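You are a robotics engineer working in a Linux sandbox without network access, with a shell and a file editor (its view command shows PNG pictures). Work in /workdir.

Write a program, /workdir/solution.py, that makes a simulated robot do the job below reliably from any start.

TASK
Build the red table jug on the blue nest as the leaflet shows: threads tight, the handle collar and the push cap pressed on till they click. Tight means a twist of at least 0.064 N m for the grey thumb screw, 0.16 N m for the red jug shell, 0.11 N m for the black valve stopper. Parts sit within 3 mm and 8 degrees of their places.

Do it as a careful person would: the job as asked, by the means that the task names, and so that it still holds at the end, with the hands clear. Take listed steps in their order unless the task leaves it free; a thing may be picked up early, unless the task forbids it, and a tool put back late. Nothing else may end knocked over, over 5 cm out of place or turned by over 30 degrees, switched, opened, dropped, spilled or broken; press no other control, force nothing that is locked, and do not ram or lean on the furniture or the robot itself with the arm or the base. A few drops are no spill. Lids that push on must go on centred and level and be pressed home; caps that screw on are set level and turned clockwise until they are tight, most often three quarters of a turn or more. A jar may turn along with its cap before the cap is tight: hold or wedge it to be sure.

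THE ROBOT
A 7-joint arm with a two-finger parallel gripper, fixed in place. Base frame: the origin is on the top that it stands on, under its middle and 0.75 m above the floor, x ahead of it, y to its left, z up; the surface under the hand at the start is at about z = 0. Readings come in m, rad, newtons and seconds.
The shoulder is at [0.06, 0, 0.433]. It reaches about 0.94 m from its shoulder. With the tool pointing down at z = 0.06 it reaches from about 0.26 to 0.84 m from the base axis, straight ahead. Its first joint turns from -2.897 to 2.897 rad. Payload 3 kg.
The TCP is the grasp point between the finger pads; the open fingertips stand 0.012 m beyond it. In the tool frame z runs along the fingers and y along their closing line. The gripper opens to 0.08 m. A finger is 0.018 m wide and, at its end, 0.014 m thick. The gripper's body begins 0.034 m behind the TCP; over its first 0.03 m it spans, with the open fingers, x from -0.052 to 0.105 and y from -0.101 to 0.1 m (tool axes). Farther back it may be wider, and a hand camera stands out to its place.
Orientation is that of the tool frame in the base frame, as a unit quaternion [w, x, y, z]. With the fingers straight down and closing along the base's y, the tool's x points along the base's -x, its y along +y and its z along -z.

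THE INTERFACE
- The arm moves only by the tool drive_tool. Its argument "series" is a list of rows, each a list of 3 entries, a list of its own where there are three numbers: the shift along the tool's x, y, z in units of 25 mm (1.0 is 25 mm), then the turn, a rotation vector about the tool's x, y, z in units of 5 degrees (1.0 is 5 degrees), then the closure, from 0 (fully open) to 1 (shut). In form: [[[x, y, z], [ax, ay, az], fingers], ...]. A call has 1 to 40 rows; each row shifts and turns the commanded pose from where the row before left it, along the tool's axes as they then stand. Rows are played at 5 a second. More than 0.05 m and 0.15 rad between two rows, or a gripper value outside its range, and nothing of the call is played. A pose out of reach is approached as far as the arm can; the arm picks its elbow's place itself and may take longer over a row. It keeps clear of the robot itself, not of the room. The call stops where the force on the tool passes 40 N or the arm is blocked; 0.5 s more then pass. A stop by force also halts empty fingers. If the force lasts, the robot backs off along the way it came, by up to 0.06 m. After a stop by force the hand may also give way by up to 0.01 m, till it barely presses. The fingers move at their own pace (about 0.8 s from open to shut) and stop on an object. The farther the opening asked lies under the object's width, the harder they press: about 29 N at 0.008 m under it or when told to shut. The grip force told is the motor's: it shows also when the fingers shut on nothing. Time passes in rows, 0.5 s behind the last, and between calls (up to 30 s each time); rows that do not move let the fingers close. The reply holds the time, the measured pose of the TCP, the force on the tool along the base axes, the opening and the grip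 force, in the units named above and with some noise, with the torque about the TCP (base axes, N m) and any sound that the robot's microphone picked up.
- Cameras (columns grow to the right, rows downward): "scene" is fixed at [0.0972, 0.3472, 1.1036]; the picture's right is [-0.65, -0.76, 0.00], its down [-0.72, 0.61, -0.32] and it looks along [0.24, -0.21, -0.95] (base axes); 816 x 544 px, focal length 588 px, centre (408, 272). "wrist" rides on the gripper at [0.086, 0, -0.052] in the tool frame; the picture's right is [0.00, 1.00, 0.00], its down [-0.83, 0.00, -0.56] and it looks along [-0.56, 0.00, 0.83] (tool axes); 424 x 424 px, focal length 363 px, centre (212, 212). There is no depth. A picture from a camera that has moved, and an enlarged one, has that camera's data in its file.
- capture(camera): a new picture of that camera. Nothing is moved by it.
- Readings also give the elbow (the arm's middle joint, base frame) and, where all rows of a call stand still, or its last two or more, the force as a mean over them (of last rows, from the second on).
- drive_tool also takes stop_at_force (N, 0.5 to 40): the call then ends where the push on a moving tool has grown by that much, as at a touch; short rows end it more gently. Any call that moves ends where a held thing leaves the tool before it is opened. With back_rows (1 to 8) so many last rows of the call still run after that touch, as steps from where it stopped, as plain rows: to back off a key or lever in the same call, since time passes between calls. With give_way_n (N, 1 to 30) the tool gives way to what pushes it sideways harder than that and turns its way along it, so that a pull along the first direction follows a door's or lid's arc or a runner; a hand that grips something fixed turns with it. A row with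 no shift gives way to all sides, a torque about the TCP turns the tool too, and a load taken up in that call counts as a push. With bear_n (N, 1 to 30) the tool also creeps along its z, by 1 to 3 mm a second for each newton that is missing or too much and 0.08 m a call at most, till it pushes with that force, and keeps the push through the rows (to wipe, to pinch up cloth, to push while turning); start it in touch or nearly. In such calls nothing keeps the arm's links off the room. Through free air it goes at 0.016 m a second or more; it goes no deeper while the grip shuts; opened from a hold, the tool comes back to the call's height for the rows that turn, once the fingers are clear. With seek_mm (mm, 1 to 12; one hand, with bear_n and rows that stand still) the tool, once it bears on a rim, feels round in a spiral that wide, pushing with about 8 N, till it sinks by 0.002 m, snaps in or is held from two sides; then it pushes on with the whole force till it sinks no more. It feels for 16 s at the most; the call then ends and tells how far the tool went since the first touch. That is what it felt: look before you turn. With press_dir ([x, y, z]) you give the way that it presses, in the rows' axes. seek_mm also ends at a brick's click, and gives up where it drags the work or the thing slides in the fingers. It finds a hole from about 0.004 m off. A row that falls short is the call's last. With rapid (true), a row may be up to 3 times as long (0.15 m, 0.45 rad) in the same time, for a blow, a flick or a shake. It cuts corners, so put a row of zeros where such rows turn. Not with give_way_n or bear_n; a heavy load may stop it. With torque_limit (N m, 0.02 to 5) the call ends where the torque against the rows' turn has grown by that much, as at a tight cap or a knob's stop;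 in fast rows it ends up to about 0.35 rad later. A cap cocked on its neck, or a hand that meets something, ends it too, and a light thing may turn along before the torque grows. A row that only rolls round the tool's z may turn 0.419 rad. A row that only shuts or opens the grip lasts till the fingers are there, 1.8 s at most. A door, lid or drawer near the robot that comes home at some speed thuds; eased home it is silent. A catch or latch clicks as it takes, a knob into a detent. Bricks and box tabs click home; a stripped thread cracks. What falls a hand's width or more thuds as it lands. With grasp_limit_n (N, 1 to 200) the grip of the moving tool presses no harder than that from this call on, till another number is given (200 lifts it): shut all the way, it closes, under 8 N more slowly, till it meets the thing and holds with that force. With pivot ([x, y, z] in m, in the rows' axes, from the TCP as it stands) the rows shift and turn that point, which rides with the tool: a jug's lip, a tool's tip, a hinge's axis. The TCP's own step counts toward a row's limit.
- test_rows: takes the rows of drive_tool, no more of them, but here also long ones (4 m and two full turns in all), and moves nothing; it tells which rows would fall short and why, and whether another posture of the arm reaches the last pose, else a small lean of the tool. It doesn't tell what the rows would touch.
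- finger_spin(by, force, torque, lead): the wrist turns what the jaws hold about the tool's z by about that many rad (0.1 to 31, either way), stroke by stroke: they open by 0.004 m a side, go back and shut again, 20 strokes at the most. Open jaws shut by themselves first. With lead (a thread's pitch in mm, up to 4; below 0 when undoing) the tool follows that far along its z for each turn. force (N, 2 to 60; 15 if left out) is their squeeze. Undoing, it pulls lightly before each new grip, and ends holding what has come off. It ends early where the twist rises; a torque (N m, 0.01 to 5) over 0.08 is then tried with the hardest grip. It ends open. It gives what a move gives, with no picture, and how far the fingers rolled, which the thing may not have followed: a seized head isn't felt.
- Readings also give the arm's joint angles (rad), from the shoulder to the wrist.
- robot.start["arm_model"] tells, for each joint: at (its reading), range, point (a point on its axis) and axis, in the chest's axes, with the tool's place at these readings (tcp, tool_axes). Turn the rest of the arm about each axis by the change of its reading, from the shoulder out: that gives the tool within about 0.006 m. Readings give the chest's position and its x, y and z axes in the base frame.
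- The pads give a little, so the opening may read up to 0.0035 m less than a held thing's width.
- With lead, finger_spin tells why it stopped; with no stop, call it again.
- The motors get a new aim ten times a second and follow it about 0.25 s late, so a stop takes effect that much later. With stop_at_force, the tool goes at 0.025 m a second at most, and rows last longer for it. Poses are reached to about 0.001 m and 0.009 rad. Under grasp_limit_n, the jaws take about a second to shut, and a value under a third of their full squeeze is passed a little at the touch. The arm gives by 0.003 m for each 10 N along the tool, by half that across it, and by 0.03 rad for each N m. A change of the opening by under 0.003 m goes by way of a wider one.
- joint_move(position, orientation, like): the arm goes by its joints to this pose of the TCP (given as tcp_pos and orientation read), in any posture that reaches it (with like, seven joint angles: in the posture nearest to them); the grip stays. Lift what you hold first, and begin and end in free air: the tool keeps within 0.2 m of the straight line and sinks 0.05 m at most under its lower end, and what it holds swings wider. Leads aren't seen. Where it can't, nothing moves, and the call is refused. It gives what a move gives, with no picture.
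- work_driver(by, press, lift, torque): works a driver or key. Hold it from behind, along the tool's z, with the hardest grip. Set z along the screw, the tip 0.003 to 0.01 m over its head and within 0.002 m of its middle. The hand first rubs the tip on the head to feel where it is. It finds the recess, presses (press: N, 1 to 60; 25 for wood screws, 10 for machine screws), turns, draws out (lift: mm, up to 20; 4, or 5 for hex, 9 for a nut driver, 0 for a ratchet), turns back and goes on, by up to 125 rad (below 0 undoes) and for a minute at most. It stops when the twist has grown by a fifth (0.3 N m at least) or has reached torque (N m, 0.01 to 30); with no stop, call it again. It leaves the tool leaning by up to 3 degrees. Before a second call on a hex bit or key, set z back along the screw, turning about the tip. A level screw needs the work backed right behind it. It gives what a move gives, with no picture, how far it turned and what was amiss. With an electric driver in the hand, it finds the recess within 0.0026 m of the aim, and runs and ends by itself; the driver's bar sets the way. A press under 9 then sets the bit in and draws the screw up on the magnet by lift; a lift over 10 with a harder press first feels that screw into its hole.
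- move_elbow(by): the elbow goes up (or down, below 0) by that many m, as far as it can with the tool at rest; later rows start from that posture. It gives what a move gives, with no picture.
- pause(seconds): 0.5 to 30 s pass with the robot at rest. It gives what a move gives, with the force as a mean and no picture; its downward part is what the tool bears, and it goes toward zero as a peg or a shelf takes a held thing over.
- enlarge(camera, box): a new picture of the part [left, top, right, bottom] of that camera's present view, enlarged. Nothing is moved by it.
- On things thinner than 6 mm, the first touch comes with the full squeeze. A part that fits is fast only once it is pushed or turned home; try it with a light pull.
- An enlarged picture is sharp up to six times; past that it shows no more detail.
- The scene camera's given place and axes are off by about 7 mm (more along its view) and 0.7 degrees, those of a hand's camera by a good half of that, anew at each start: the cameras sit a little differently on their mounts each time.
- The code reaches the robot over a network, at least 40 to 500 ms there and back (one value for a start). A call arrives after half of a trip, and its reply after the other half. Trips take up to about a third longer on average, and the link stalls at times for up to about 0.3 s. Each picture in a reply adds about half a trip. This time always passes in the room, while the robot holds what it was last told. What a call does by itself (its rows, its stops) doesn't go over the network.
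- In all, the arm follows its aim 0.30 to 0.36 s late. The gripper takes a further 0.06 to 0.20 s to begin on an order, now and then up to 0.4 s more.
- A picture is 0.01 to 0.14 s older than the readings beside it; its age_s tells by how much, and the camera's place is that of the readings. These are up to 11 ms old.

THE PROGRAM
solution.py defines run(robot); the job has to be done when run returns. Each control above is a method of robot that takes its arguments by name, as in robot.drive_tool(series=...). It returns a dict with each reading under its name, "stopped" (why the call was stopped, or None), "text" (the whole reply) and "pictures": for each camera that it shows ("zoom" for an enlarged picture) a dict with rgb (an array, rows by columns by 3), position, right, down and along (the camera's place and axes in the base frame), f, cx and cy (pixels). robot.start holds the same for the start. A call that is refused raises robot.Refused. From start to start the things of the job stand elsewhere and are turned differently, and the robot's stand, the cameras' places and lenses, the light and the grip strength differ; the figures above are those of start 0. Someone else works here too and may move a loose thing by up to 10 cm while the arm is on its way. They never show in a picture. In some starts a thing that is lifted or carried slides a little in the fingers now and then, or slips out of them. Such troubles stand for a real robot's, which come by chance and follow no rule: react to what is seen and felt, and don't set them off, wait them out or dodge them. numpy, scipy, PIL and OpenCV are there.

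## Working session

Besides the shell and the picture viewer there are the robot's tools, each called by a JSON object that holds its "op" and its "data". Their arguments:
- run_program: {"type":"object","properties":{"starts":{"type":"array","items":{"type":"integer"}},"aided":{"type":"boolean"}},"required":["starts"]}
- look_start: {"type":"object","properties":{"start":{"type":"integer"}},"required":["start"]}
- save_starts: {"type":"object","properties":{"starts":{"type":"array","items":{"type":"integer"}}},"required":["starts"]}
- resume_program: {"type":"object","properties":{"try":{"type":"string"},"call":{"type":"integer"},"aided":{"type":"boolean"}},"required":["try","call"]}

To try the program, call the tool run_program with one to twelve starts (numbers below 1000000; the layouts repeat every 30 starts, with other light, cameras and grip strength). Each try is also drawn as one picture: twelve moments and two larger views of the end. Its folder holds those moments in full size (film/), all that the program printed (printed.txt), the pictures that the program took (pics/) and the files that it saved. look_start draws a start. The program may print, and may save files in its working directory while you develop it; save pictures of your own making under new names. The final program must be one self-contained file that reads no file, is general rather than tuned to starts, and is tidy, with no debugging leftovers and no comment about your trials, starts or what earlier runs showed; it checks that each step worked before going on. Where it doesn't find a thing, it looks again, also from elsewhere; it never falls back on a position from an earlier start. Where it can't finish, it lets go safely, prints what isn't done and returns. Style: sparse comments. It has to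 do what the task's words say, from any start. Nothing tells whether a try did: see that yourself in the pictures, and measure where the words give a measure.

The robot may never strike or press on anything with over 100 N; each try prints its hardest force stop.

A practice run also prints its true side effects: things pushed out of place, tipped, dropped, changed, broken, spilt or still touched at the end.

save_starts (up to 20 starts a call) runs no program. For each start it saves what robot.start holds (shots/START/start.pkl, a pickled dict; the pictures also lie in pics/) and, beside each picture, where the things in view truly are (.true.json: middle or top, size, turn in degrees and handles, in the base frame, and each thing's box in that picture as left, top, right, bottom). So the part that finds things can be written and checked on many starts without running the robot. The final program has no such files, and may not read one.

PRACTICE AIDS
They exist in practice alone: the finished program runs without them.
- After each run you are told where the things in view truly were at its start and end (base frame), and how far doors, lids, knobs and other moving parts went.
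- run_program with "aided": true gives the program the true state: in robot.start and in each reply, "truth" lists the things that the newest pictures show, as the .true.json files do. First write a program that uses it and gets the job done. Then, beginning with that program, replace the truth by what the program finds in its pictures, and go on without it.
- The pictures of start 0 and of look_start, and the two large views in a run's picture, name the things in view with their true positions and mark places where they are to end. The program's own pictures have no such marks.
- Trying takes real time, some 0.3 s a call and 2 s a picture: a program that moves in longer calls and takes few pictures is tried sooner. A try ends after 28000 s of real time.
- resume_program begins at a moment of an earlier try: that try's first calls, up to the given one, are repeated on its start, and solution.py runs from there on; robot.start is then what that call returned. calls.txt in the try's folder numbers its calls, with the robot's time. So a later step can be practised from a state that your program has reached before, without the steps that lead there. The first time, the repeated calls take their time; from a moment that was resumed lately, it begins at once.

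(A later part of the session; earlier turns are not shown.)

```bash
cd /workdir; cat src/a_core.py
```

```text
"""Builds the table jug on its nest, following the leaflet."""
import collections
import contextlib
import heapq
import itertools
import re
from dataclasses import dataclass, replace
from functools import cache, cached_property

import cv2
import numpy as np
from scipy import ndimage, optimize, spatial
from scipy.spatial.transform import Rotation

MM = 0.001
UP = np.array([0.0, 0.0, 1.0])
TAU = 2 * np.pi


LOG = [print]  #D
def log(*a): LOG[0](*a)  #D
class Trouble(Exception):
    """A step didn't work."""


class NoWay(Trouble):
    """There is no room for a move."""


class Gone(Trouble):
    """A part isn't where it was."""


class Lost(Trouble):
    """A part is nowhere to be seen."""


# ---------------------------------------------------------------- geometry

def turn(vector):
    return cv2.Rodrigues(np.asarray(vector, float))[0]


def turn_of(matrix):
    return Rotation.from_matrix(matrix).as_rotvec()


def yawed(angle):
    return turn(UP * angle)


def unit(v):
    return v / np.maximum(np.linalg.norm(v, axis=-1, keepdims=True), 1e-12)


def wrap(angle, period=TAU):
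    return (angle + period / 2) % period - period / 2


def heading(v):
    return np.arctan2(v[1], v[0])


def spoke(angle):
    return np.stack([np.cos(angle), np.sin(angle), np.zeros_like(angle)], -1)


def pointing(yaw, lean=0.0):
    """Tool axes: fingers down, the camera looking toward yaw, leant about the closing line."""
    return yawed(yaw) @ np.diag([-1.0, 1.0, -1.0]) @ turn([0, lean, 0])


class Pose:
    def __init__(self, p=(0, 0, 0), R=None):
        self.p = np.array(p, float)
        self.R = np.eye(3) if R is None else np.array(R, float)

    def __matmul__(self, other):
        if isinstance(other, Pose):
            return Pose(self.p + self.R @ other.p, self.R @ other.R)
        return np.asarray(other, float) @ self.R.T + self.p

    def inverse(self):
        return Pose(-self.R.T @ self.p, self.R.T)

    def shifted(self, by):
        return Pose(self.p + by, self.R)

    def raised(self, by):
        return self.shifted(UP * by)

    def backed(self, by):
        return self.shifted(-self.R[:, 2] * by)

    def toward(self, other, share):
        return Pose(self.p + share * (other.p - self.p), self.R @ turn(share * turn_of(self.R.T @ other.R)))

    def gap(self, other):
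        return np.linalg.norm(self.p - other.p), np.linalg.norm(turn_of(self.R.T @ other.R))

    @property
    def tilt(self):
        return np.arccos(np.clip(self.R[2, 2], -1, 1))


def turned(pose, count):
    """The pose at so many headings."""
    return [Pose(pose.p, yawed(k * TAU / count) @ pose.R) for k in range(count)]


# ---------------------------------------------------------------- the arm

CAMERA_LEAN = np.arctan2(0.5617, 0.8273)
MOUNT = Pose([0.0863, 0, -0.0525], turn([0, -CAMERA_LEAN, 0]) @ turn([0, 0, np.pi / 2]))


def rolls(angles, axis):
    return Rotation.from_rotvec(np.outer(angles, np.eye(3)[axis])).as_matrix()


class Kinematics:
    def __init__(self, start):
        model, chest = start["arm_model"], np.array(start["chest position"])
        self.low, self.high = np.array(model["range"]).T
        self.points, self.axes = np.array(model["point"]) + chest, unit(np.array(model["axis"]))
        self.tool = Pose(np.array(model["tcp"]) + chest, np.array(model["tool_axes"]).T)
        self.tool, self.points, self.axes = self.forward(-np.array(model["at"]))
        self.shoulder = self.points[0]
        self.twists = (0.002 * np.sinh(np.linspace(-7.3, 7.3, 141)) + [[0], [np.pi]]).ravel()

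    def forward(self, q):
        """The tool's pose, and a point and the axis of each joint."""
        R, p = np.eye(3), np.zeros(3)
        points, axes = np.empty((7, 3)), np.empty((7, 3))
        for i, (point, axis) in enumerate(zip(self.points, self.axes)):
            points[i], axes[i] = R @ point + p, R @ axis
            R = R @ turn(axis * q[i])
            p = points[i] - R @ point
        return Pose(p, R) @ self.tool, points, axes

    def roomy(self, goal, slack=0.1):
        """Whether the elbow keeps this far from its stop, whichever way the wrist is swung."""
        upper, fore = self.points[3] - self.shoulder, self.points[5] - self.points[3]
        shoulder, wrist = goal.inverse() @ self.shoulder, self.points[5] - self.tool.p
        nearest = np.hypot(np.hypot(*shoulder[:2]) - wrist[0], shoulder[2] - wrist[2])
        return nearest > np.linalg.norm(upper + turn([0, self.high[3] - slack, 0]) @ fore)

    def postures(self, goal):
        """Joint angles that reach the goal, for angles of the last joint round those that keep the arm in one plane."""
        upper, fore = self.points[3] - self.shoulder, self.points[5] - self.points[3]
        twists = (self.twists - heading(goal.inverse() @ self.shoulder) - self.low[6]) % TAU + self.low[6]
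        hand = goal.R @ rolls(-twists, 2)
        reach = goal.p + hand @ (self.points[5] - self.tool.p) - self.shoulder
        cosine = ((reach ** 2).sum(1) - upper @ upper - fore @ fore) / (2 * np.linalg.norm(upper) * np.linalg.norm(fore))
        bend = np.arccos(np.clip(cosine, -1, 1)) + np.arctan2(*upper[::2]) - np.arctan2(*fore[::2])
        elbow = rolls(bend, 1)
        span, line, hinge = unit(upper + elbow @ fore), unit(reach), hand[:, :, 1]
        across, lean = np.cross([0, 1, 0], span), (line * hinge).sum(1)
        first = hinge - lean[:, None] * line
        swivel = -(elbow[:, :, 2] * span).sum(1) * lean / ((elbow[:, :, 2] * across).sum(1) * np.linalg.norm(first, axis=1) + 1e-9)
        found = []
        for side in (-1, 1):
            out = unit(swivel[:, None] * first + side * np.sqrt(np.maximum(1 - swivel ** 2, 0))[:, None] * np.cross(line, first))
            arm = np.stack([out, np.cross(line, out), line], -1) @ np.stack([across, np.cross(span, across), span], 1)
            wrist = (arm @ elbow).transpose(0, 2, 1) @ hand
            for sign in (-1, 1):
                found.append(np.stack([np.arctan2(sign * arm[:, 1, 2], sign * arm[:, 0, 2]), sign * np.arccos(np.clip(arm[:, 2, 2], -1, 1)),
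                                       np.arctan2(sign * arm[:, 2, 1], -sign * arm[:, 2, 0]), bend,
                                       np.arctan2(-wrist[:, 0, 1], wrist[:, 1, 1]),
                                       np.arctan2(-wrist[:, 2, 0], wrist[:, 2, 2]), twists], 1))
        q = np.array(found)[:, (cosine < 0.985) & (np.abs(swivel) < 1)].reshape(-1, 7)
        # With the upper arm upright, the first joint can do the third one's turning.
        even = np.abs(q[:, 1] * np.sin(q[:, 2])) < 0.006
        q[even, :3] = np.c_[q[:, 0] + q[:, 2], q[:, 1] * np.cos(q[:, 2]), np.zeros(len(q))][even]
        return q

    def strain(self, q):
        """How awkward a posture is. A flipped wrist, or an elbow that swings out behind, won't do."""
        slack = np.minimum(q - self.low, self.high - q)
        return (q[..., 2] ** 2 + 0.1 * q[..., 4] ** 2 + (np.maximum(0.3 - slack, 0) ** 2).sum(-1) * 6
                + np.where((slack.min(-1) < 0.07) | (np.abs(q[..., 4]) > 2) | (q[..., 1] < -0.82), np.inf, 0))

    def solve(self, goal, near=0.0, pull=0.0):
        """The easiest joint angles for the goal, drawn toward those given, or None."""
        options = self.postures(goal) if self.roomy(goal) else np.zeros((0, 7))
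        strains = self.strain(options)
        if (strains < 1.3).any():
            return options[np.argmin(np.where(strains < 1.3, strains + pull * ((options - near) ** 2).sum(1), np.inf))]
        return None


class Arm:
    def __init__(self, robot):
        self.robot = robot
        self.kinematics = Kinematics(robot.start)
        self.bias = np.zeros(3)
        self.closure = 0.0
        self.sounds = []
        self.note(robot.start)

    def note(self, reply):
        w, x, y, z = reply["orientation"]
        self.reply = reply
        self.pose = Pose(np.array(reply["tcp_pos"]) - self.bias, Rotation.from_quat([x, y, z, w]).as_matrix())
        self.joints = np.array(reply["joint angles"])
        self.width = reply["grip_width"]
        self.force = np.array(reply.get("mean force", reply["wrist_force"]))
        self.sounds += re.findall(r"\w+", str(reply.get("heard") or ""))
        return reply

    @property
    def latched(self):
        """Whether something has been heard to click on, and not to come off since."""
        return [sound for sound in ["pop", *self.sounds] if sound in ("snap", "click", "pop")][-1] != "pop"

    def drive(self, rows, **options):
        for first in range(0, len(rows), 40):
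            reply = self.note(self.robot.drive_tool(series=rows[first:first + 40], **options))
            if reply["stopped"]:
                break
        return reply

    def row(self, shift=(0, 0, 0), spin=(0, 0, 0)):
        return [(np.array(shift) / 0.025).tolist(), (np.degrees(spin) / 5).tolist(), self.closure]

    def rows(self, start, goal, step):
        length, angle = start.gap(goal)
        count = max(1, int(np.ceil(max(length / step, angle / min(0.14, 6 * step)))))
        spin = turn_of(start.R.T @ goal.R) / count
        return [self.row(start.toward(goal, i / count).R.T @ (goal.p - start.p) / count, spin) for i in range(count)]

    def glide(self, *goals, step=0.03, **options):
        legs = zip((self.pose,) + goals, goals)
        return self.drive([row for start, goal in legs for row in self.rows(start, goal, step)], **options)

    def settle(self, goal, within=0.4 * MM):
        for _ in range(4):
            length, angle = self.pose.gap(goal)
            if length < within and angle < 0.006:
                break
            self.glide(goal)

    def jump(self, goal, joints):
        x, y, z, w = Rotation.from_matrix(goal.R).as_quat().tolist()
        return self.note(self.robot.joint_move(position=(goal.p + self.bias).tolist(), orientation=[w, x, y, z],
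                                               like=joints.tolist()))

    def open_to(self, width):
        self.closure = float(np.clip(1 - width / 0.08, 0, 1))
        return self.drive([self.row()])

    def grip(self, force=200):
        self.closure = 1.0
        return self.drive([self.row()] * 2, grasp_limit_n=force)

    def rest(self, seconds=0.5):
        return self.note(self.robot.pause(seconds=seconds))
```

```bash
cd /workdir; cat src/i_grasp.py src/j_hands.py
```

```text
# ---------------------------------------------------------------- choosing a hold

@dataclass
class Hold:
    """The tool's pose in a part's frame, the spot that is pinched, its width, the room left beside it,
    and how far the closing fingers sweep the part along to their middle."""
    tool: Pose
    spot: np.ndarray
    width: float
    gap: float = 6 * MM
    sweep: float = 0.0

    @property
    def opening(self):
        return min(self.width + 2 * (self.gap + abs(self.sweep)), 0.08)

    @property
    def stance(self):
        """The tool's pose before the fingers close."""
        return self.tool @ Pose([0, self.sweep, 0])

    @property
    def kind(self):
        """What the hold has in common with those turned about the part's axis."""
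        return tuple(np.round([*self.tool.R[2], *(self.tool.inverse() @ self.spot), self.spot[2]], 4))


@dataclass
class Stroke:
    """A clockwise turn of the hand about the upright through a point, from a first pose."""
    axis: np.ndarray
    tool: Pose
    angle: float

    def step(self, angle):
        """The shift and the turn, in the tool's axes, that go on by an angle."""
        step = self.tool.inverse() @ Pose(self.axis, yawed(-angle)) @ self.tool.shifted(-self.axis)
        return step.p, turn_of(step.R)

    def done(self, pose):
        return (heading(self.tool.R[:, 1]) - heading(pose.R[:, 1]) + 1) % TAU - 1


@cache
def pinch_table(part, fineness):
    """Every way to pinch the part: tool axes, TCP, spot, width, cost and sweep."""
    leans = rolls(np.arange(32 * fineness) * TAU / (32 * fineness), 1)
    turns = np.vstack([pointing(yaw) @ leans for yaw in np.arange(36 * fineness) * TAU / (36 * fineness)])
    rows = []
    for frame, width, depth, cost in part.pinches:
        for aside, beyond, extra in ((0, depth, 0), (5 * MM, 9 * MM, 0.25), (-5 * MM, 9 * MM, 0.25), (0, 8.9 * MM, 0.15)):
            for side in (0, -1, 1) if part in SQUAT else (0,):
                axes, each = frame.R @ turns, np.ones(len(turns))
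                rows.append((axes, frame.p - axes @ [aside, 0, beyond], np.outer(each, frame.p), each * width,
                             each * (cost + extra + 1.2 * abs(side)), each * side * (0.04 - width / 2 - 4 * MM)))
    return joined(rows)


def slant_of(axes):
    return np.arccos(np.clip(-axes[..., 2, 2], -1, 1))


def crowding(clearance):
    """The cost of passing things this closely."""
    return np.interp(clearance, np.array([1.5, 3, 6, 14]) * MM, (1.5, 0.7, 0.3, 0)) if clearance > 1.5 * MM else np.inf


class Planner:
    BACK, LIFT = 50 * MM, 22 * MM

    def __init__(self, mover):
        self.mover, self.room = mover, mover.room
        self.extremes = hand(0.06)[spatial.ConvexHull(hand(0.06)).vertices]
        self.reset()

    def reset(self):
        """shunned: the tool's axes in holds that failed. choosy: whether the collar's handle, on which it swings, is no hold for fitting it."""
        self.shunned, self.fineness, self.choosy = [], 1, True

    def candidates(self, part, pose, end, steepest):
        """Holds that keep the palm clear and leave the hand no more slanted than that at the end, by rising cost."""
        axes, points, spots, widths, costs, sweeps = pinch_table(part, self.fineness)
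        turns = pose.R @ axes
        slants, last, stances = slant_of(turns), slant_of(end.R @ axes), pose @ points + sweeps[:, None] * turns[..., 1]
        costs = costs + 0.6 * slants + 0.8 * last + 1.5 * np.abs(turns[:, 2, 1])
        for failed in self.shunned:
            costs += np.interp((turns * failed).sum((1, 2)), (2.3, 2.9), (0, 1.2))
        standing, lying = pose.p[2] == 0 and pose.tilt < 0.01, min(pose.tilt, end.tilt) > 1
        usable = np.flatnonzero((slants < 1.35) & (last < steepest) & ((sweeps == 0) | standing) & ((widths <= part.width) | lying))
        usable = usable[stances[usable, 2] + (turns[usable, 2] @ self.extremes.T).min(1) > self.room.floor + MM]
        corners = self.extremes[self.extremes[:, 2] < -0.036]
        for batch in np.array_split(usable[np.argsort(costs[usable])], len(usable) // 300 + 1) if len(usable) else ():
            clearance = self.room.distance(stances[batch, None] + corners @ turns[batch].transpose(0, 2, 1), (part,), 2 * MM)
            for i in batch[clearance.min(1) > 1.5 * MM]:
                yield costs[i], Hold(Pose(points[i], axes[i]), spots[i], widths[i], 4 * MM, sweeps[i])

    def picks(self, part, pose, end, steepest, wanted):
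        """The wanted holds that the hand can take, by rising cost."""
        waiting = []
        for i, (cost, hold) in zip(range(2000), self.candidates(part, pose, end, steepest)):
            while waiting and waiting[0][0] <= cost + 0.1:
                yield heapq.heappop(waiting)[::2]
            if wanted(hold) and self.mover.kinematics.roomy(pose @ hold.stance):
                holds = [hold] if hold.sweep else [replace(hold, gap=gap) for gap in (6 * MM, 3 * MM)]
                extra, hold = min((self.squeeze(part, pose, hold) for hold in holds), key=lambda pair: pair[0])
                joints = self.reach(pose @ hold.stance) if extra < np.inf else None
                if joints is not None:
                    heapq.heappush(waiting, (cost + extra + self.mover.kinematics.strain(joints), i, hold))
        while waiting:
            yield heapq.heappop(waiting)[::2]

    def squeeze(self, part, pose, hold):
        """The cost of the narrows that the open hand passes on its way to the hold."""
        way = spread([hold.stance.backed(share * self.BACK) for share in (0, 0.3, 0.6, 1)], hand(hold.opening))
        if part.shape.distance(way[:3]).min() < 1.6 * MM:
            return np.inf, hold
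        cost = 0.35 * (hold.gap < 4 * MM)
        if part is COLLAR and hold.width == part.width:
            # Let go, it sinks a little, and mustn't then hang on the fingers.
            cost += np.interp(SNAGS.distance(way[:3] + 4 * MM * UP).min(), (0, 4 * MM), (1.2, 0))
        way = np.r_[pose @ way, pose.raised(self.LIFT) @ way[:1]]
        return cost + crowding(self.room.distance(way, (part,)).min()), hold

    def reach(self, tool):
        """Joint angles for the pose from which the hand advances to this one."""
        joints = self.mover.posture(tool)
        return None if joints is None else self.mover.onward(tool.backed(self.BACK), joints)

    def landing(self, part, hold, targets, height, grace=0.0):
        """The cost of the best target for a part held so that comes down from a height, the target, and the joint angles above it.
        The grace is how much nearer than planned the hand may pass things."""
        mover, opened, options = self.mover, hand(hold.width + 7 * MM), [(np.inf, -1, None, None)]
        for i, target in enumerate(targets):
            tool = target @ hold.tool
            if all(mover.kinematics.roomy(tool.raised(rise)) for rise in np.linspace(0, max(height + 12 * MM, 35 * MM), 4)):
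                way = [tool.raised(2.5 * MM + DROPS.get(part, 0)), tool.raised(20 * MM), tool.backed(15 * MM), tool.backed(40 * MM)]
                clearance = self.room.clearance(spread(way, opened), (part,)) + grace
                cost = crowding(clearance[0]) + crowding(clearance[1:].min())
                if part is COLLAR and self.room.distance(tool.raised(MM) @ fingers(hold.width - 2 * MM), (part,)).min() + grace < 2 * MM:
                    continue
                joints = mover.posture(tool) if cost < min(options)[0] else None
                over = None if joints is None else mover.onward(tool.raised(height + 12 * MM), joints)
                if over is not None:
                    cost += mover.kinematics.strain(np.array([joints, over])).max() + 0.02 * np.abs(over - mover.arm.joints).sum()
                    options.append((cost, i, target, over))
        cost, _, target, joints = min(options)
        return cost, target, joints

    def plan(self, part, pose, targets, steepest):
        """A hold that serves both to pick the part up and to set it down at one of the targets, or None."""
        fitting = targets[0].p[2] > 0.1 or part is SHELL
        height = part.entry + 4 * MM if fitting else 16 * MM
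        tries, patience = collections.Counter(), 2 if part.shape.round and len(targets) > 4 else 36
        least, chosen = np.inf, None

        def wanted(hold):
            return tries[hold.kind] < patience and (hold.width == part.width or not (fitting and self.choosy))

        for cost, hold in self.picks(part, pose, targets[0], steepest, wanted):
            if cost + 0.5 > least or tries.total() > (120 if chosen is None else 40):
                break
            if wanted(hold):
                tries[hold.kind] += 1
                cost += self.landing(part, hold, targets, height)[0]
                if cost < least:
                    least, chosen = cost, hold
        return chosen

    def stroke(self, part):
        """The widest free stroke for screwing the part down, or None. The hand leans only if it must."""
        spot = self.room.pose(part) @ (UP * part.spot) * [1, 1, 0] + UP * (part.seat + part.spot)
        jug, step = [thing for thing in STEPS if self.room.in_jug(thing)], 0.07
        outline, found = np.vstack([hand(part.width + 9 * MM), PALM + 7 * MM * UP]), Stroke(spot, None, 0.5)
        for lean in (0, 0.25, 0.4, 0.55):
            aside = 5 * MM * (lean > 0)
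            depth = 12 * MM - (12 * MM - part.depth - (9 * MM - aside) * np.sin(lean)) / np.cos(lean)
            poses = [Pose(spot, pointing(heading(spot) + angle, lean)) @ Pose([aside, 0, -depth]) for angle in np.arange(3.15, -1.6, -step)]
            free = self.room.distance(spread(poses, outline), jug).min(1) > 7 * MM
            for i in np.flatnonzero(free):
                joints = self.mover.posture(poses[i])
                free[i] = joints is not None and abs(joints[2]) < 0.5 and self.mover.kinematics.roomy(poses[i].raised(0.035))
            for run, in ndimage.find_objects(ndimage.label(free)[0]):
                angle = min((run.stop - run.start - 3) * step, 4.3)
                if angle > found.angle:
                    found = Stroke(spot, poses[run.start], angle)
            if found.angle > 1.3:
                break
        return found if found.tool else None

    def poke(self, part):
        """The tool's pose with the fingertips on the middle of the part's top."""
        top = self.room.pose(part) @ (UP * part.top)
        for lean, swing in itertools.product((0, 0.2, 0.35, 0.5), (0, 0.5, -0.5, 1, -1, 1.5, 2, 2.5)):
            tool = Pose(top, pointing(heading(top) + swing, lean)) @ Pose([7 * MM * (lean > 0), 0, -12 * MM])
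            if (self.room.distance(tool @ hand(part.width), (part,)).min() > 5 * MM
                    and self.mover.posture(tool) is not None and self.mover.posture(tool.raised(0.03)) is not None):
                return tool
        raise NoWay(f"no room to press the {part.name}")
# ---------------------------------------------------------------- picking, placing, turning

def squared(views, pose, angles):
    """The foot's pose, turned by that angle at which the square over its socket lies best on the edges seen."""
    body, square = (Shape(solid) for solid in FOOT.shape.solids)
    places, scores = [pose @ Pose(R=yawed(angle)) for angle in angles], []
    for place in places:
        traces = [Trace(view, square, place, MM, screens=[(body, place)]) for view in views]
        support = sum(trace.support(np.zeros(len(trace.points)), 0.4 * MM) for trace in traces)
        scores.append(support / max(sum(len(trace.points) for trace in traces), 1))
    return places[np.argmax(ndimage.gaussian_filter1d(scores, 1.5) + 0.05 * (angles == 0))]


class Hands:
    def __init__(self, eyes):
        self.eyes, self.mover, self.arm, self.room = eyes, eyes.mover, eyes.arm, eyes.mover.room
        self.planner = Planner(self.mover)
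        self.part = self.hold = self.edges = self.down = self.mount = None
        self.screwed, self.last_try = 0.0, self.arm.pose.R

    def pick(self, part, hold):
        arm, self.last_try = self.arm, self.room.pose(part).R @ hold.tool.R
        pose = self.approach(part, hold)
        arm.grip()
        tool = pose.inverse() @ arm.pose
        tool.p += tool.R[:, 1] * (tool.R[:, 1] @ (hold.spot - tool.p))
        width = hold.width if hold.width <= part.width else max(arm.width, 9 * MM)
        self.part, self.hold, self.screwed = part, replace(hold, tool=tool, width=width), 0.0
        del self.room.things[part]
        self.feel()
        if part is COLLAR and arm.latched:
            self.unclip()
        self.take_note()
        self.mover.slide(arm.pose.raised(Planner.LIFT), step=0.012)
        self.review()

    def approach(self, part, hold):
        """Brings the open fingers round the part, looking twice on the way, since it may be moved meanwhile."""
        arm, views = self.arm, []
        pose = first = self.room.pose(part)
        arm.open_to(hold.opening)
        self.mover.travel((pose @ hold.stance).backed(Planner.BACK), self.planner.reach(pose @ hold.stance))
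        rise, loose = (0, 0) if first.p[2] == 0 else (0.7 * MM, 0.02)
        spin = 0.02 if part in (FOOT, COLLAR) or first.tilt > 0.1 else 0
        for play, back in ((4 * MM, 22 * MM), (1.5 * MM, 3 * MM)):
            views.append(self.eyes.shoot(pose @ part.shape.middle, max(3 * part.shape.span, 0.08)))
            pose, score = refit(views, part.shape, pose, [play, play, rise, loose, loose, spin], screens=self.room.near(pose.p, part))
            log('sight', part.name, (pose.p - first.p) / MM, pose.p / MM, score, 0.0)  #D
            if score < 0.34 or np.linalg.norm(pose.p - first.p) > 6 * MM:
                raise Gone(f"the {part.name} has moved")
            if arm.glide((pose @ hold.stance).backed(back), stop_at_force=7)["stopped"]:
                raise Gone(f"the hand met something at the {part.name}")
        arm.settle(pose @ hold.stance)
        if arm.pose.gap(pose @ hold.stance)[0] > 2.5 * MM:
            raise NoWay(f"the hand can't get to the {part.name}")
        return pose

    def unclip(self):
        """Eases a collar that has clicked on askew off its catch; clockwise, so that the shell stays tight."""
        arm, stroke = self.arm, Stroke(self.carried.p, self.arm.pose, 0.6)
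        for _ in range(30):
            arm.drive([arm.row(*stroke.step(stroke.angle / 30))])
            if self.twist(stroke.axis, 2) > 0.7 or not arm.latched:
                break
        if arm.latched:
            raise Lost("the handle collar has clicked on askew")

    @property
    def holding(self):
        return self.part is not None and -5 * MM < self.arm.width - self.hold.width < 2.5 * MM

    @property
    def carried(self):
        return self.arm.pose @ self.hold.tool.inverse()

    def feel(self):
        if not self.holding:
            raise Gone(f"the {self.part.name} isn't in the fingers")

    def seatings(self, view, shape, play, swings=(0,), ways=(-UP,)):
        """Fits of the held part, from where it is thought to sit and swung from there about the closing line.
        Great changes count against a fit, most of all shifts off the ways that the part is urged."""
        frame = Pose(self.carried @ self.hold.spot, self.arm.pose.R)
        for swing in swings:
            guess = frame @ Pose(R=turn([0, swing, 0])) @ frame.inverse() @ self.carried
            found, score = refit([view], shape, guess, np.maximum(play, [0.4 * MM] * 3 + [0.002] * 3), frame)
            shift = found @ self.hold.spot - frame.p
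            aside = max(min(np.linalg.norm(shift - way * max(shift @ way, 0)) for way in ways) - 2 * MM, 0)
            yield Find(score - 2 * np.linalg.norm(shift) - 80 * aside - 0.15 * found.gap(self.carried)[1], found)

    def reseat(self, pose):
        """Takes the pose for that of the held part, but keeps it midway between the fingers."""
        across = self.arm.pose.R[:, 1]
        aside = across @ (pose @ self.hold.spot - self.carried @ self.hold.spot)
        self.hold.tool = pose.shifted(-aside * across).inverse() @ self.arm.pose
        self.mover.load = self.hold.tool.inverse() @ self.part.shape.skin

    def take_note(self):
        """Notes how the part sits and looks between the fingers."""
        view, shape = self.eyes.shoot(), self.part.shape
        self.down, self.mount = -self.arm.pose.R[2], self.arm.pose.inverse() @ view.camera
        find = best(self.seatings(view, shape, np.r_[2 * MM * (1 - np.abs(self.down)) * [1, 0, 1], 0, 0, 0]))
        log('grip', self.part.name, (find.pose.p - self.carried.p) / MM, find.score, self.arm.width / MM, 'at', self.carried.p / MM)  #D
        self.reseat(find.pose if find.score > 0.36 else self.carried)
        self.edges = as_seen(view, shape, self.carried) or shape

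    def review(self, pushed=False):
        """Compares how the part sits between the fingers with how it sat. It may have sunk or been pushed up, swung or spun."""
        self.feel()
        part, view, tool = self.part, self.eyes.shoot(), self.arm.pose
        down, self.down, view.camera = unit(self.down - tool.R[2]), -tool.R[2], tool @ self.mount
        spin = 0.1 * np.abs(self.hold.tool.R[2]) * (part is COLLAR)
        play = np.r_[(2 + 8 * np.abs(down)) * MM * [1, 0, 1], spin + [0, 0.06, 0]]
        for shape in (self.edges, part.shape):
            still = best(self.seatings(view, shape, np.zeros(6)))
            find = best(self.seatings(view, shape, play, np.arange(-3, 4) * 0.1, [tool.R @ down] + [UP] * pushed))
            shift, angle = find.pose.gap(self.carried)
            log('held', part.name, (find.pose.p - self.carried.p) / MM, np.degrees(angle), find.score, still.score, self.arm.width / MM, 'at', self.carried.p / MM)  #D
            if find.score > max(0.38, still.score + 0.07) and shift + 0.03 * angle > 1.2 * MM:
                log('SLID', part.name, (find.pose.p - self.carried.p) / MM, np.degrees(angle))  #D
                self.reseat(find.pose)
            if max(find.score, still.score) > 0.46:
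                break
        if part is FOOT:
            self.reseat(squared([view], self.carried, np.radians(np.arange(-12, 13) * 1.5)))

    def bring(self, targets, height):
        """Carries the part to this height over the best of the targets, and returns that one."""
        for grace in (0, 2 * MM):
            _, target, joints = self.planner.landing(self.part, self.hold, targets, height, grace)
            if target is not None:
                break
        else:
            raise NoWay(f"no room to set the {self.part.name} down")
        self.mover.travel((target @ self.hold.tool).raised(height + 12 * MM), joints)
        self.review()
        self.hover(target, height)
        return target

    def hover(self, target, height):
        self.arm.settle((target @ self.hold.tool).raised(height))
        self.feel()

    def lower(self, height, step=1.2 * MM, force=4):
        """Goes down till the part is at this height or touches something; tells whether it touched."""
        stopped = self.arm.glide(self.arm.pose.raised(height - self.carried.p[2]), step=step, stop_at_force=force)["stopped"]
        self.feel()
        return bool(stopped)

    def bear(self, force, rows=None, **options):
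        """Pushes down, during the rows or else for a moment."""
        reply = self.arm.drive(rows or [self.arm.row()] * 6, bear_n=force, press_dir=(-self.arm.pose.R[2]).tolist(), **options)
        if not rows: log('bear', force, self.arm.pose.p / MM, self.arm.force)  #D
        return reply

    def release(self, rest=None):
        """Opens the fingers and draws back. rest: the pose that the part then sinks to, past the fingers."""
        arm, part = self.arm, self.part
        self.room.put(part, rest or self.carried)
        arm.open_to(self.hold.opening if part is COLLAR else self.hold.width + 7 * MM)
        self.part, self.mover.load = None, np.zeros((0, 3))
        self.mover.slide(*self.ducking(rest) if rest else [arm.pose.backed(35 * MM)], step=0.015)

    def ducking(self, collar):
        """A way back on which the fingers pass under the collar's handle and spout without dragging them along."""
        def clearance(way):
            points = spread(line(*way), hand(self.arm.width))
            return min(SNAGS.distance(collar.inverse() @ points).min(), self.room.clearance(points, (COLLAR,)).min() + 2 * MM, 6 * MM)

        lowered = [self.arm.pose.raised(-drop * MM) for drop in (0, 2, 4, 6, 8, 10)]
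        return max(([low.backed(back), low.backed(40 * MM)] for low in lowered for back in (0, 4 * MM)), key=clearance)

    def let_go(self):
        """Opens the fingers and draws back, whatever state they are in."""
        arm = self.arm
        if arm.closure == 1:
            arm.open_to(min(arm.width + 10 * MM, 0.08))
        self.part, self.mover.load = None, np.zeros((0, 3))
        back = arm.pose.backed(40 * MM)
        if self.room.clearance(back @ hand(arm.width)) >= min(self.room.clearance(arm.pose @ hand(arm.width)), 5 * MM):
            arm.glide(back, step=0.015)

    def press(self, part):
        """Presses on the part's top with the fingertips till it clicks."""
        arm, tool = self.arm, self.planner.poke(part)
        arm.open_to(max(part.width - 25 * MM, 0))
        self.mover.travel(tool.raised(25 * MM))
        arm.settle(tool.raised(6 * MM))
        arm.glide(tool.raised(-6 * MM), step=1.2 * MM, stop_at_force=4)
        for force in (10, 18, 28):
            if not arm.latched:
                self.bear(force)
        self.mover.slide(arm.pose.raised(30 * MM))

    def torque(self, point, readings):
        """The mean torque about a point."""
        arm = self.arm
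        return np.mean([arm.rest()["torque"] + np.cross(arm.pose.p - point, arm.force) for _ in range(readings)], 0)

    def twist(self, axis, readings):
        return self.torque(axis, readings)[2]

    def lead(self, rim):
        """The way to move a part that has landed on one side of a rim at this height, or None if torque and force don't tell."""
        side = np.cross(UP, self.torque(np.r_[self.carried.p[:2], rim], 3)) * (-1 if self.part in PLUGS else 1)
        push = self.arm.force * [1, 1, 0]
        log('lead', side / max(self.arm.force[2], 0.1) / MM, self.arm.force)  #D
        way = unit(side) * (np.linalg.norm(side) > 0.035) + unit(push) * (np.linalg.norm(push) > 1.2)
        return unit(way) if np.linalg.norm(way) > 0.7 and self.arm.force[2] > 1.5 else None

    def screw(self, part, stroke):
        """Turns the part clockwise, stroke by stroke, till it is tight."""
        arm, (_, aim, pitch, length) = self.arm, THREADS[part]
        opening = part.width + 9 * MM
        arm.open_to(opening)
        self.mover.travel(stroke.tool.raised(35 * MM))
        zero, snug, limit = self.twist(stroke.axis, 5), False, max(self.screwed, length) + 1.2 * TAU
        while self.screwed < limit:
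            grip = stroke.tool.raised(max(length - self.screwed, 0) * pitch / TAU + MM)
            if arm.glide(grip, stop_at_force=7)["stopped"]:
                raise Trouble(f"the fingers met something at the {part.name}")
            arm.settle(grip)
            arm.grip()
            if abs(arm.width - part.width) > 4 * MM:
                raise Gone(f"the {part.name} isn't in the fingers")
            if not snug:
                rows, angle = [arm.row()] * 2, 0.0
                while angle < stroke.angle:
                    step = np.interp(self.screwed + angle - length, (-1.2, -0.8, 0.9, 1.5), (0.14, 0.035, 0.035, 0.07))
                    rows.append(arm.row(*stroke.step(step)))
                    angle += step
                snug = bool(self.bear(4, rows, torque_limit=max(0.55 * aim, 0.09))["stopped"])
                log('stroke', self.screwed, stroke.done(arm.pose), stroke.angle, arm.pose.p / MM, arm.force, arm.reply['torque'], snug)  #D
            tight, snug = self.tighten(part, stroke, zero) if snug else (False, False)
            angle = stroke.done(arm.pose)
            self.screwed += angle
            arm.open_to(opening)
            if tight:
                return self.mover.slide(arm.pose.raised(35 * MM), step=0.015)
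            self.mover.slide(arm.pose.raised(grip.p[2] + 2 * MM - arm.pose.p[2]))
            count = int(np.ceil(abs(angle) / (0.35 if stroke.tool.tilt > 3.1 else 0.14))) or 1
            arm.drive([arm.row(*stroke.step(-angle / count))] * count)
            self.mover.check()
        raise Trouble(f"the {part.name} doesn't get tight")

    def tighten(self, part, stroke, zero):
        """Goes on in small steps, measuring the twist; tells whether the part is tight, and whether it is still snug."""
        arm, (asked, aim, _, _), twists = self.arm, THREADS[part], [0.0]
        while stroke.done(arm.pose) < stroke.angle + 0.12:
            arm.drive([arm.row(*stroke.step(0.012 if twists[-1] > 0.04 else 0.02))])
            twists.append(self.twist(stroke.axis, 2) - zero)
            if twists[-1] > aim:
                twists[-1] = 0.4 * twists[-1] + 0.6 * (self.twist(stroke.axis, 3) - zero)
            tight = twists[-1] > aim or (len(twists) > 12 and min(twists[-12:]) > 1.2 * asked) or "pop" in arm.sounds
            if tight or (len(twists) > 12 and max(twists[-6:]) < 0.05):
                log('tight' if tight else 'slack', self.screwed + stroke.done(arm.pose), np.array(twists), zero)  #D
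                return tight, False
        log('steps', np.array(twists))  #D
        return False, True
```

```bash
cd /workdir; cat src/k_build.py
```

```text
# ---------------------------------------------------------------- building

def nudges(step, turns=()):
    """Small steps round a place, the nearest first."""
    yield Pose()
    for ring in (1, 2):
        yield from (Pose(R=yawed(ring * angle)) for angle in turns)
        yield from (Pose(ring * step * spoke(k * TAU / (6 * ring))) for k in np.arange(6 * ring) * 5 % (6 * ring))


class Builder:
    def __init__(self, robot):
        self.arm, self.room = Arm(robot), Room()
        self.mover = Mover(self.arm, self.room)
        self.eyes = Eyes(self.mover)
        self.survey, self.hands = Survey(self.eyes), Hands(self.eyes)
        self.planner = self.hands.planner
        self.built, self.last_seen, self.shifted = [], {}, set()
        self.moving = None

    def build(self):
        for tries_left in (2, 1, 0):
            try:
                self.survey.look_round()
                break
            except (Trouble, self.arm.robot.Refused) as trouble:
                log('TROUBLE', type(trouble).__name__, trouble)  #D
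                if not tries_left:
                    raise trouble
                self.arm.rest()
        log('DUMP', 'room')  #D
        for part in STEPS:
            log('=====', part.name)  #D
            log('DUMP', 'step')  #D
            self.install(part)
            self.built.append(part)
        self.mover.rise(0.36)

    def install(self, part):
        self.planner.reset()
        self.arm.sounds.clear()
        self.shifted.clear()
        for _ in range(16):
            try:
                if self.advance(part):
                    return
            except Lost:
                raise
            except (Trouble, self.arm.robot.Refused) as trouble:
                log('TROUBLE', type(trouble).__name__, trouble)  #D
                self.recover(trouble)
        raise Trouble(f"the {part.name} couldn't be fitted")

    def advance(self, part):
        """Takes the next step toward having the part in the jug; tells whether it is in."""
        room = self.room
        for other in self.loose():
            if other not in room.things and (other in self.last_seen or other is COLLAR or other is part):
                self.moving = None
                self.find_again(other, self.last_seen.pop(other, None), other is part)
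        if self.placed(part):
            return self.fasten(part)
        blocker = self.obstructing(part) or (self.hemmed_in() if part is LINER else None)
        if blocker is not None:
            self.shifted.add(blocker)
            self.move(blocker, self.parkings(blocker))
        elif not self.move(part, self.stations(part)):
            self.make_room(part)
        return False

    def find_again(self, part, near, due):
        """Looks for a part that was moved or dropped. The one that is due may have fallen onto the jug."""
        if due and near is not None and np.linalg.norm((near - self.survey.nest.p)[:2]) < 0.06:
            self.room.put(part, self.seat(part).raised(PROUD.get(part, 0)))
                return self.inspect(part)
        self.survey.relocate(part, near)

    def recover(self, trouble):
        hands, part = self.hands, self.moving
        self.planner.shunned.append(hands.last_try)
        self.arm.rest()
        if hands.holding:
            try:
                return self.put_aside()
            except Trouble as again:
                log('TROUBLE again', again)  #D
                self.arm.rest()
        if hands.holding:
            hands.lower(0.0, 3 * MM)
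        if hands.part is not None:
            self.last_seen[part] = hands.carried.p
        elif isinstance(trouble, Gone) and part in self.room.things:
            self.last_seen[part] = self.room.things.pop(part)[1] @ part.shape.core
        hands.let_go()
        self.arm.rest(1.5)

    # -- where parts belong

    def loose(self):
        return [part for part in STEPS if part not in self.built]

    def top(self, part):
        return self.room.pose(part) @ (UP * part.top)

    def seat(self, part):
        nest = self.survey.nest
        centre = nest.p if STEPS[part] is None else self.top(STEPS[part])
        # Tightening the stopper takes up the foot's play and turns the collar clockwise by about this much.
        return Pose([*centre[:2], part.seat], nest.R @ yawed(0.02 * (part is COLLAR)))

    def errors(self, part):
        """How far the part lies beside its seat, above it, and askew."""
        pose, seat = self.room.pose(part), self.seat(part)
        middle = UP * min(part.top, 0.05)
        return (np.linalg.norm((pose @ middle - seat @ middle)[:2]), (pose @ middle - seat @ middle)[2],
                pose.gap(seat)[1] if part is COLLAR else pose.tilt)

    def slew(self, part):
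        """How far the part is turned against its seat."""
        return heading(self.seat(part).R.T @ self.room.pose(part).R[:, 0])

    def placed(self, part):
        if part in CLICKS and self.arm.latched:
            return part is CAP or abs(self.slew(part)) < 0.1
        beside, above, askew = self.errors(part)
        return beside < 3 * MM and -5 * MM < above < PROUD.get(part, 0) + 2.2 * MM and askew < 0.09

    def inspect(self, part):
        """Measures a part on the jug from two sides, and from two more if it isn't plain to see."""
        pose, side = self.room.pose(part), heading(-self.arm.pose.R[:, 0]) - heading(self.survey.nest.p)
        top, side = pose @ (UP * part.top), np.clip(wrap(side - 0.8) + 0.8, -1.6, 3.2)
        size, views = 0.2 if part is COLLAR else max(0.08, 3 * part.width / 2, 0.12 * (part is FOOT)), []
        onward, jug = 1 if side < 0.8 else -1, [part for part in STEPS if self.room.in_jug(part)]
        for swings, distance, doubtful in (((0, 1.8), 0.15, False), ((2.6, 0.9), 0.21, True)):
            for yaw in heading(top) + side + onward * np.array(swings):
                if self.eyes.aim(top, max(distance, 0.19 * (part is COLLAR)), yaw, 0.1, skip=jug):
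                    views.append(self.eyes.shoot(top, size + 0.07 * doubtful))
            find = best(self.sightings(part, pose, views, doubtful) if views else [])
            if find.pose is not None: log('inspect', part.name, find.pose.p / MM, 'top', find.pose @ (UP * part.top) / MM, np.degrees(find.pose.tilt), np.degrees(heading(find.pose.R[:, 0])), [find.score])  #D
            if find.score > (0.55 if doubtful else 0.66):
                return self.room.put(part, find.pose)
        raise Gone(f"the {part.name} isn't on the jug")

    def sightings(self, part, pose, views, askew):
        """Fits of a part on the jug, scored by its edges and, unless it outgrows the pictures, by its colour."""
        search, seat = Search(views, part, pose @ part.shape.core, 0.03), self.seat(part)
        headings = turned(seat, 90) if part is COLLAR else [pose]
        guesses = [(pose, 3 * MM, 0.04, 0), (pose, 7 * MM, 0.3, 0.06)]
        if part is COLLAR:
            upright = best(search.match(guess, 0, np.arange(8) * 2 * MM) for guess in headings).pose
            guesses += [(upright, 3 * MM, 0.04, 0), (upright, 7 * MM, 0.3, 0.06)]
        if askew and part.top < 0.1:
            leaning = [Pose(guess.p, turn(tilt * spoke(side)) @ guess.R) for guess in headings[::5]
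                       for tilt in ((0.4,) if part is COLLAR else (0.4, 0.9, 1.5)) for side in np.arange(6) * TAU / 6]
            finds = [search.match(guess, 0.012, np.arange(5) * 5 * MM) for guess in leaning]
            guesses += [(search.climb(find, 0.15, 0.07).pose, 3 * MM, 0.07, 0.05) for find in leading(finds, 3, 0.4)]
        for guess, shift, tilt, cost in guesses:
            play = [shift, shift, shift, tilt, tilt, 0.08 * (part in (FOOT, COLLAR))]
            found, score = refit(views, part.shape, guess, play, Pose(guess @ (UP * part.top)), self.room.near(pose @ (UP * part.top), part))
            yield Find(score - cost + (min(search.match(found, 2 * MM).score, 0.2) if part.top < 0.1 else 0.2), found)

    # -- moving parts

    def move(self, part, stations):
        """Takes the part to the first of the stations that a hold can be found for; tells whether there was one."""
        self.moving = part
        if part is FOOT and self.room.pose(part).tilt < 0.2:
            self.square_foot()
        for put, targets, steepest in stations:
            hold = self.planner.plan(part, self.room.pose(part), targets, steepest) if targets else None
            if hold is not None:
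                log('move', part.name, put.__name__, 'slant', slant_of(self.room.pose(part).R @ hold.tool.R), slant_of(targets[0].R @ hold.tool.R), 'spot', hold.spot / MM, hold.gap / MM, hold.sweep / MM)  #D
                self.hands.pick(part, hold)
                put(part, targets)
                return True
        return False

    def square_foot(self):
        pose = self.room.pose(FOOT)
        views = self.eyes.orbit(pose.p + 0.01 * UP, 0.21, (-0.8, 0.7, 2.2), 0.12, (FOOT, "clutter"))
        pose, score = refit(views, Shape(FOOT.shape.solids[0]), pose, self.survey.STANDING, screens=self.room.near(pose.p, FOOT)) if views else (pose, 0)
        log('foot', pose.p / MM, score)  #D
        if score < 0.3:
            raise Gone("the foot has moved")
        self.room.put(FOOT, squared(views, pose, np.radians(np.arange(1, 100, 1.5))))

    def stations(self, part):
        """Where to take the part next: the way to set it down, the poses that will do, and the hand's greatest slant there."""
        seat, tilt = self.seat(part), self.room.pose(part).tilt
        seats = turned(seat, 4 if part is FOOT else 12)
        if part is COLLAR:
            yield self.insert, [seat], 0.5
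            if self.room.in_jug(part) and abs(self.slew(part)) > 0.6:
                # Where the hand can't turn it round at once, it goes by stages.
                for share in (0.35, 0.5, 0.7):
                    yield self.rest_on_neck, [seat @ Pose(UP * PROUD[part], yawed(share * self.slew(part)))], 0.5
            yield from self.parkings(part)
        elif tilt < 0.5:
            yield self.insert, seats, 0.95
        else:
            # A part that has toppled is stood up first, but for the pin, which would topple again.
            self.planner.fineness, parkings = 2, self.parkings(part)
            yield from [next(parkings), (self.insert, seats, 1.7)][::-1 if part is PIN else 1]
            yield from parkings

    def parkings(self, part):
        """Stations on the free mat: upright if the part can stand, else on its side. The collar can hang on the jug."""
        if part is COLLAR and STRAINER in self.built:
            yield self.rest_on_neck, turned(self.seat(part).raised(PROUD[part]), 24), 1.75
        spots, shape = self.free_spots(part), part.shape
        rests = [axes for axes in shape.rests if abs(axes[2, 2]) < 0.5]
        if shape.round:
            yield self.park, [pose for spot in spots for pose in turned(Pose(spot), 8)], 1.7
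            # On its side, it is best taken up again with its top toward the camera's side of the hand.
            axes = rests[0] if rests else turn([0, np.pi / 2, 0])
            poses = [shape.resting(yawed(heading(-spot) + swing) @ axes, spot) for spot in spots for swing in (-0.4, 0.4, 1.2, 2)]
            poses = [pose for pose in poses if any(self.planner.picks(part, pose, Pose(), 1.7, lambda hold: True))] or poses
            for roll in np.arange(6) * TAU / 6:
                yield self.park, [pose @ Pose(R=yawed(roll)) for pose in poses], 1.3
        else:
            for axes in sorted(rests, key=lambda axes: -axes[2] @ self.room.pose(part).R[2] if part in self.room.things else 0):
                yield self.park, [shape.resting(pose.R @ axes, spot) for spot in spots for pose in turned(Pose(), 8)], 1.15

    def free_spots(self, part):
        survey, span = self.survey, part.shape.span
        here = (self.room.pose(part) if part in self.room.things else self.hands.carried).p
        spots = survey.places()[30:-30:6, 30:-30:6].reshape(-1, 3)
        room = self.room.distance(spots + 0.01 * UP, (part,), 0.2) - span
        costs = (np.linalg.norm(spots - here, axis=1) + 3 * np.abs(np.linalg.norm(spots, axis=1) - 0.52)
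                 + 12 * np.maximum(0.07 - room, 0) + 8 * np.maximum(0.2 + span - np.linalg.norm(spots - survey.nest.p, axis=1), 0))
        chosen = []
        for i in np.argsort(costs):
            if room[i] > 0.015 and len(chosen) < 3 and all(np.linalg.norm(spots[i] - other) > 0.08 for other in chosen):
                chosen.append(spots[i])
        return chosen

    def obstructing(self, part):
        """A loose part that lies over this one, or where it is to go."""
        places = [self.seat(part).raised(height) for height in (0, 0.01, 0.02, 0.04)]
        if part is not COLLAR:
            places += [self.room.pose(part).raised(height) for height in (0.006, 0.012, 0.024, 0.04)]
        points = spread(places, part.shape.skin)
        for other in self.loose():
            if other is not part and other in self.room.things and other not in self.shifted:
                if other.shape.distance(self.room.pose(other).inverse() @ points).min() < (6 if other is COLLAR else 0.5) * MM:
                    return other
        return None

    def hemmed_in(self):
        """A part that the hand will hardly get at, once the jug has grown beside it."""
        room, present = self.room, self.room.things
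        room.things = dict(present)
        try:
            for part in self.loose():
                if part in present and part not in self.shifted and np.linalg.norm(room.pose(part).p - self.survey.nest.p) < 0.3:
                    picks = self.planner.picks(part, room.pose(part), room.pose(part), 1.15, lambda hold: True)
                    if next(picks, [np.inf])[0] > (2.6 if part is COLLAR else 1.9):
                        return part
                room.things[part] = part.shape, self.seat(part)
            return None
        finally:
            room.things = present

    def make_room(self, part, possible=None):
        """Moves aside whatever keeps the hand from the part or from the jug."""
        things = self.room.things
        ends = (self.room.pose(part).p, self.survey.nest.p)
        gaps = {other: min(np.linalg.norm((things[other][1] @ other.shape.middle - end)[:2]) for end in ends) - other.shape.span
                for other in self.loose() if other is not part and other in things}
        near = sorted((other for other in gaps if gaps[other] < 0.13), key=gaps.get)
        if possible is None:
            def possible():
                return any(self.planner.plan(part, self.room.pose(part), targets, steepest) for _, targets, steepest in self.stations(part))
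        for other in [*near, "tall", "clutter"]:
            if other in things:
                entry = things.pop(other)
                helps = possible()
                log('make room', getattr(other, 'name', other), helps)  #D
                if helps and other not in gaps:
                    return
                things[other] = entry
                if helps and self.move(other, self.parkings(other)):
                    return
        if self.planner.fineness == 1:
            self.planner.fineness, self.planner.choosy = 2, False
            return
        for other in [part] * (not self.room.in_jug(part)) + near:
            if other not in self.shifted:
                self.shifted.add(other)
                if self.move(other, self.parkings(other)):
                    return
        if self.room.in_jug(part) or "doubted" in self.shifted:
            raise Lost(f"the {part.name} can't be got at")
        self.shifted.add("doubted")
        self.moving = part
        raise Gone(f"the {part.name} may lie otherwise")

    def put_aside(self):
        hands, part = self.hands, self.hands.part
        if self.room.distance(hands.carried @ part.shape.skin).min() < 10 * MM:
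            self.mover.slide(self.arm.pose.raised(min(part.entry, 0.03)), step=0.012)
        for put, targets, _ in self.parkings(part):
            if targets and slant_of(targets[0].R @ hands.hold.tool.R) < 1.75 and self.planner.landing(part, hands.hold, targets, 26 * MM)[1]:
                return put(part, targets)
        raise NoWay(f"no room to set the {part.name} down")

    def park(self, part, targets):
        hands = self.hands
        target = hands.bring(targets, 10 * MM)
        hands.lower(target.p[2] - 6 * MM, force=3)
        hands.release()
        self.planner.choosy &= part is not COLLAR
        pose = self.room.pose(part)
        if pose.tilt > 0.2:
            self.arm.rest(1.5)
            views = self.survey.close_views(part, pose)
            search = Search(views, part, pose @ part.shape.core, 0.015)
            find = confirm(views, part, search.climb(search.match(pose, 0.012), 0.1), self.survey.ASKEW, self.room)
            if not self.survey.accept(part, find):
                raise Gone(f"the {part.name} has rolled away")

    def rest_on_neck(self, part, targets):
        """Leaves the collar loose on the jug's neck, from where it can be taken from above."""
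        target = self.hands.bring(targets, part.entry + 4 * MM)
        self.grope(part, target.raised(-PROUD[part]), part.entry + 6 * MM, 4.5 * MM, self.ease)
        self.hands.release(target.raised(-MM))
        self.inspect(part)

    def insert(self, part, targets):
        hands = self.hands
        target = hands.bring(targets, part.entry + 4 * MM)
        if part is SHELL:
            # Its neck has to pass the gasket before its rim meets the foot.
            self.grope(part, Pose([*self.top(GASKET)[:2], part.seat + 13 * MM], target.R), 11 * MM, 1.5 * MM, self.sink)
        slack = 2.5 * MM + PROUD.get(part, 0) * (part not in CLICKS) + DROPS.get(part, 0)
        self.grope(part, target, min(part.entry + 4 * MM, 40 * MM), slack, self.sink)
        hands.release()
        self.inspect(part)

    def grope(self, part, target, start, slack, descend):
        """Lowers the part to within the slack of the target. Where it lands too high, it is led by the torque or feels round."""
        hands, touches, pattern = self.hands, [], nudges(0.9 * MM, (0.07, -0.07) * (part is FOOT))
        below = GASKET if target.p[2] > part.seat + 10 * MM else STEPS[part]
        rim = self.top(below)[2] if below else NEST.high[2]
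        if hands.carried.p[2] > target.p[2] + start + 2 * MM:
            hands.lower(target.p[2] + start, 4 * MM)
        height = hands.carried.p[2] - target.p[2]
        for count in range(26):
            if height < slack or (part in CLICKS and self.arm.latched):
                return
            lead = hands.lead(rim) if count % 8 in (1, 2, 3, 4) else None
            if self.arm.force[2] > 1.5 or touches:
                height += 3 * MM
                self.mover.slide(self.arm.pose.raised(3 * MM), step=0.004)
            if count % 4 == 1:
                hands.review(pushed=True)
            if count == 25:
                nudge, height = min(touches, key=lambda touch: touch[0])[1], max(touch[0] for touch in touches) + 2 * MM
            elif lead is not None:
                nudge = Pose(np.clip((hands.carried.p - target.p) * [1, 1, 0] + MM * lead, -4 * MM, 4 * MM) @ target.R)
            else:
                nudge = next(pattern, Pose())
            hands.hover(target @ nudge, height)
            height = descend(part, target.p[2], slack)
            touches.append((height, nudge))
            log('touch', target.R @ nudge.p / MM, height / MM, (hands.carried.p - target.p) / MM, self.arm.force)  #D
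        if height > slack + 4.5 * MM:
            raise Trouble(f"the {part.name} doesn't go in")

    def ease(self, part, level, slack):
        """One light try at lowering the part to just within the slack; returns how far above the level it stays."""
        hands = self.hands
        for _ in range(4):
            hands.lower(level + slack - 1.5 * MM, 0.6 * MM, 2)
            if hands.carried.p[2] < level + slack:
                break
            hands.bear(3, [self.arm.row()] * 4)
            if self.arm.force[2] > 1.5:
                break
        return hands.carried.p[2] - level

    def sink(self, part, level, slack):
        """One try at lowering the part all the way; returns how far above the level it stays."""
        hands = self.hands
        if part is COLLAR and self.ease(part, level, 4.5 * MM) > 4.5 * MM:
            return hands.carried.p[2] - level
        for _ in range(3):
            hands.lower(level - 3 * MM)
            hands.bear(6 if part in CLICKS else 4)
            if hands.carried.p[2] < level + slack or self.arm.force[2] > 2.5:
                break
        for force in (10, 16):
            if part in CLICKS and not self.arm.latched and hands.carried.p[2] < level + PROUD[part] + 2 * MM:
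                hands.bear(force)
        hands.feel()
        return hands.carried.p[2] - level

    def fasten(self, part):
        """Screws a placed part down or presses it home, and tells whether it then sits on its seat."""
        self.moving = part
        if part in THREADS:
            stroke = self.planner.stroke(part)
            if stroke is None:
                self.make_room(part, lambda: self.planner.stroke(part))
                return False
            log('arc', stroke.angle, np.pi - stroke.tool.tilt)  #D
            self.hands.screw(part, stroke)
            self.room.put(part, self.room.pose(part).raised(part.seat - self.room.pose(part).p[2]))
            self.inspect(part)
            if "pop" in self.arm.sounds and not self.arm.latched:
                self.hands.press(part)
        elif part in CLICKS and not self.arm.latched:
            self.hands.press(part)
            self.inspect(part)
            if not self.arm.latched:
                raise Trouble(f"the {part.name} doesn't click")
        beside, above, askew = self.errors(part)
        return part in CLICKS or (beside < 3 * MM and above < 2.2 * MM and askew < 0.1)


def run(robot):
    builder = Builder(robot)
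    try:
        builder.build()
        print("The jug is built.")
    except (Trouble, robot.Refused, ValueError, IndexError, KeyError, cv2.error) as trouble:
        if not isinstance(trouble, (Trouble, robot.Refused)): raise  #D
        print(f"Stopped, as {trouble}. Not fitted: {', '.join(part.name for part in builder.loose())}.")
        with contextlib.suppress(Trouble, robot.Refused):
            builder.hands.let_go()
            builder.mover.rise(0.3)
```

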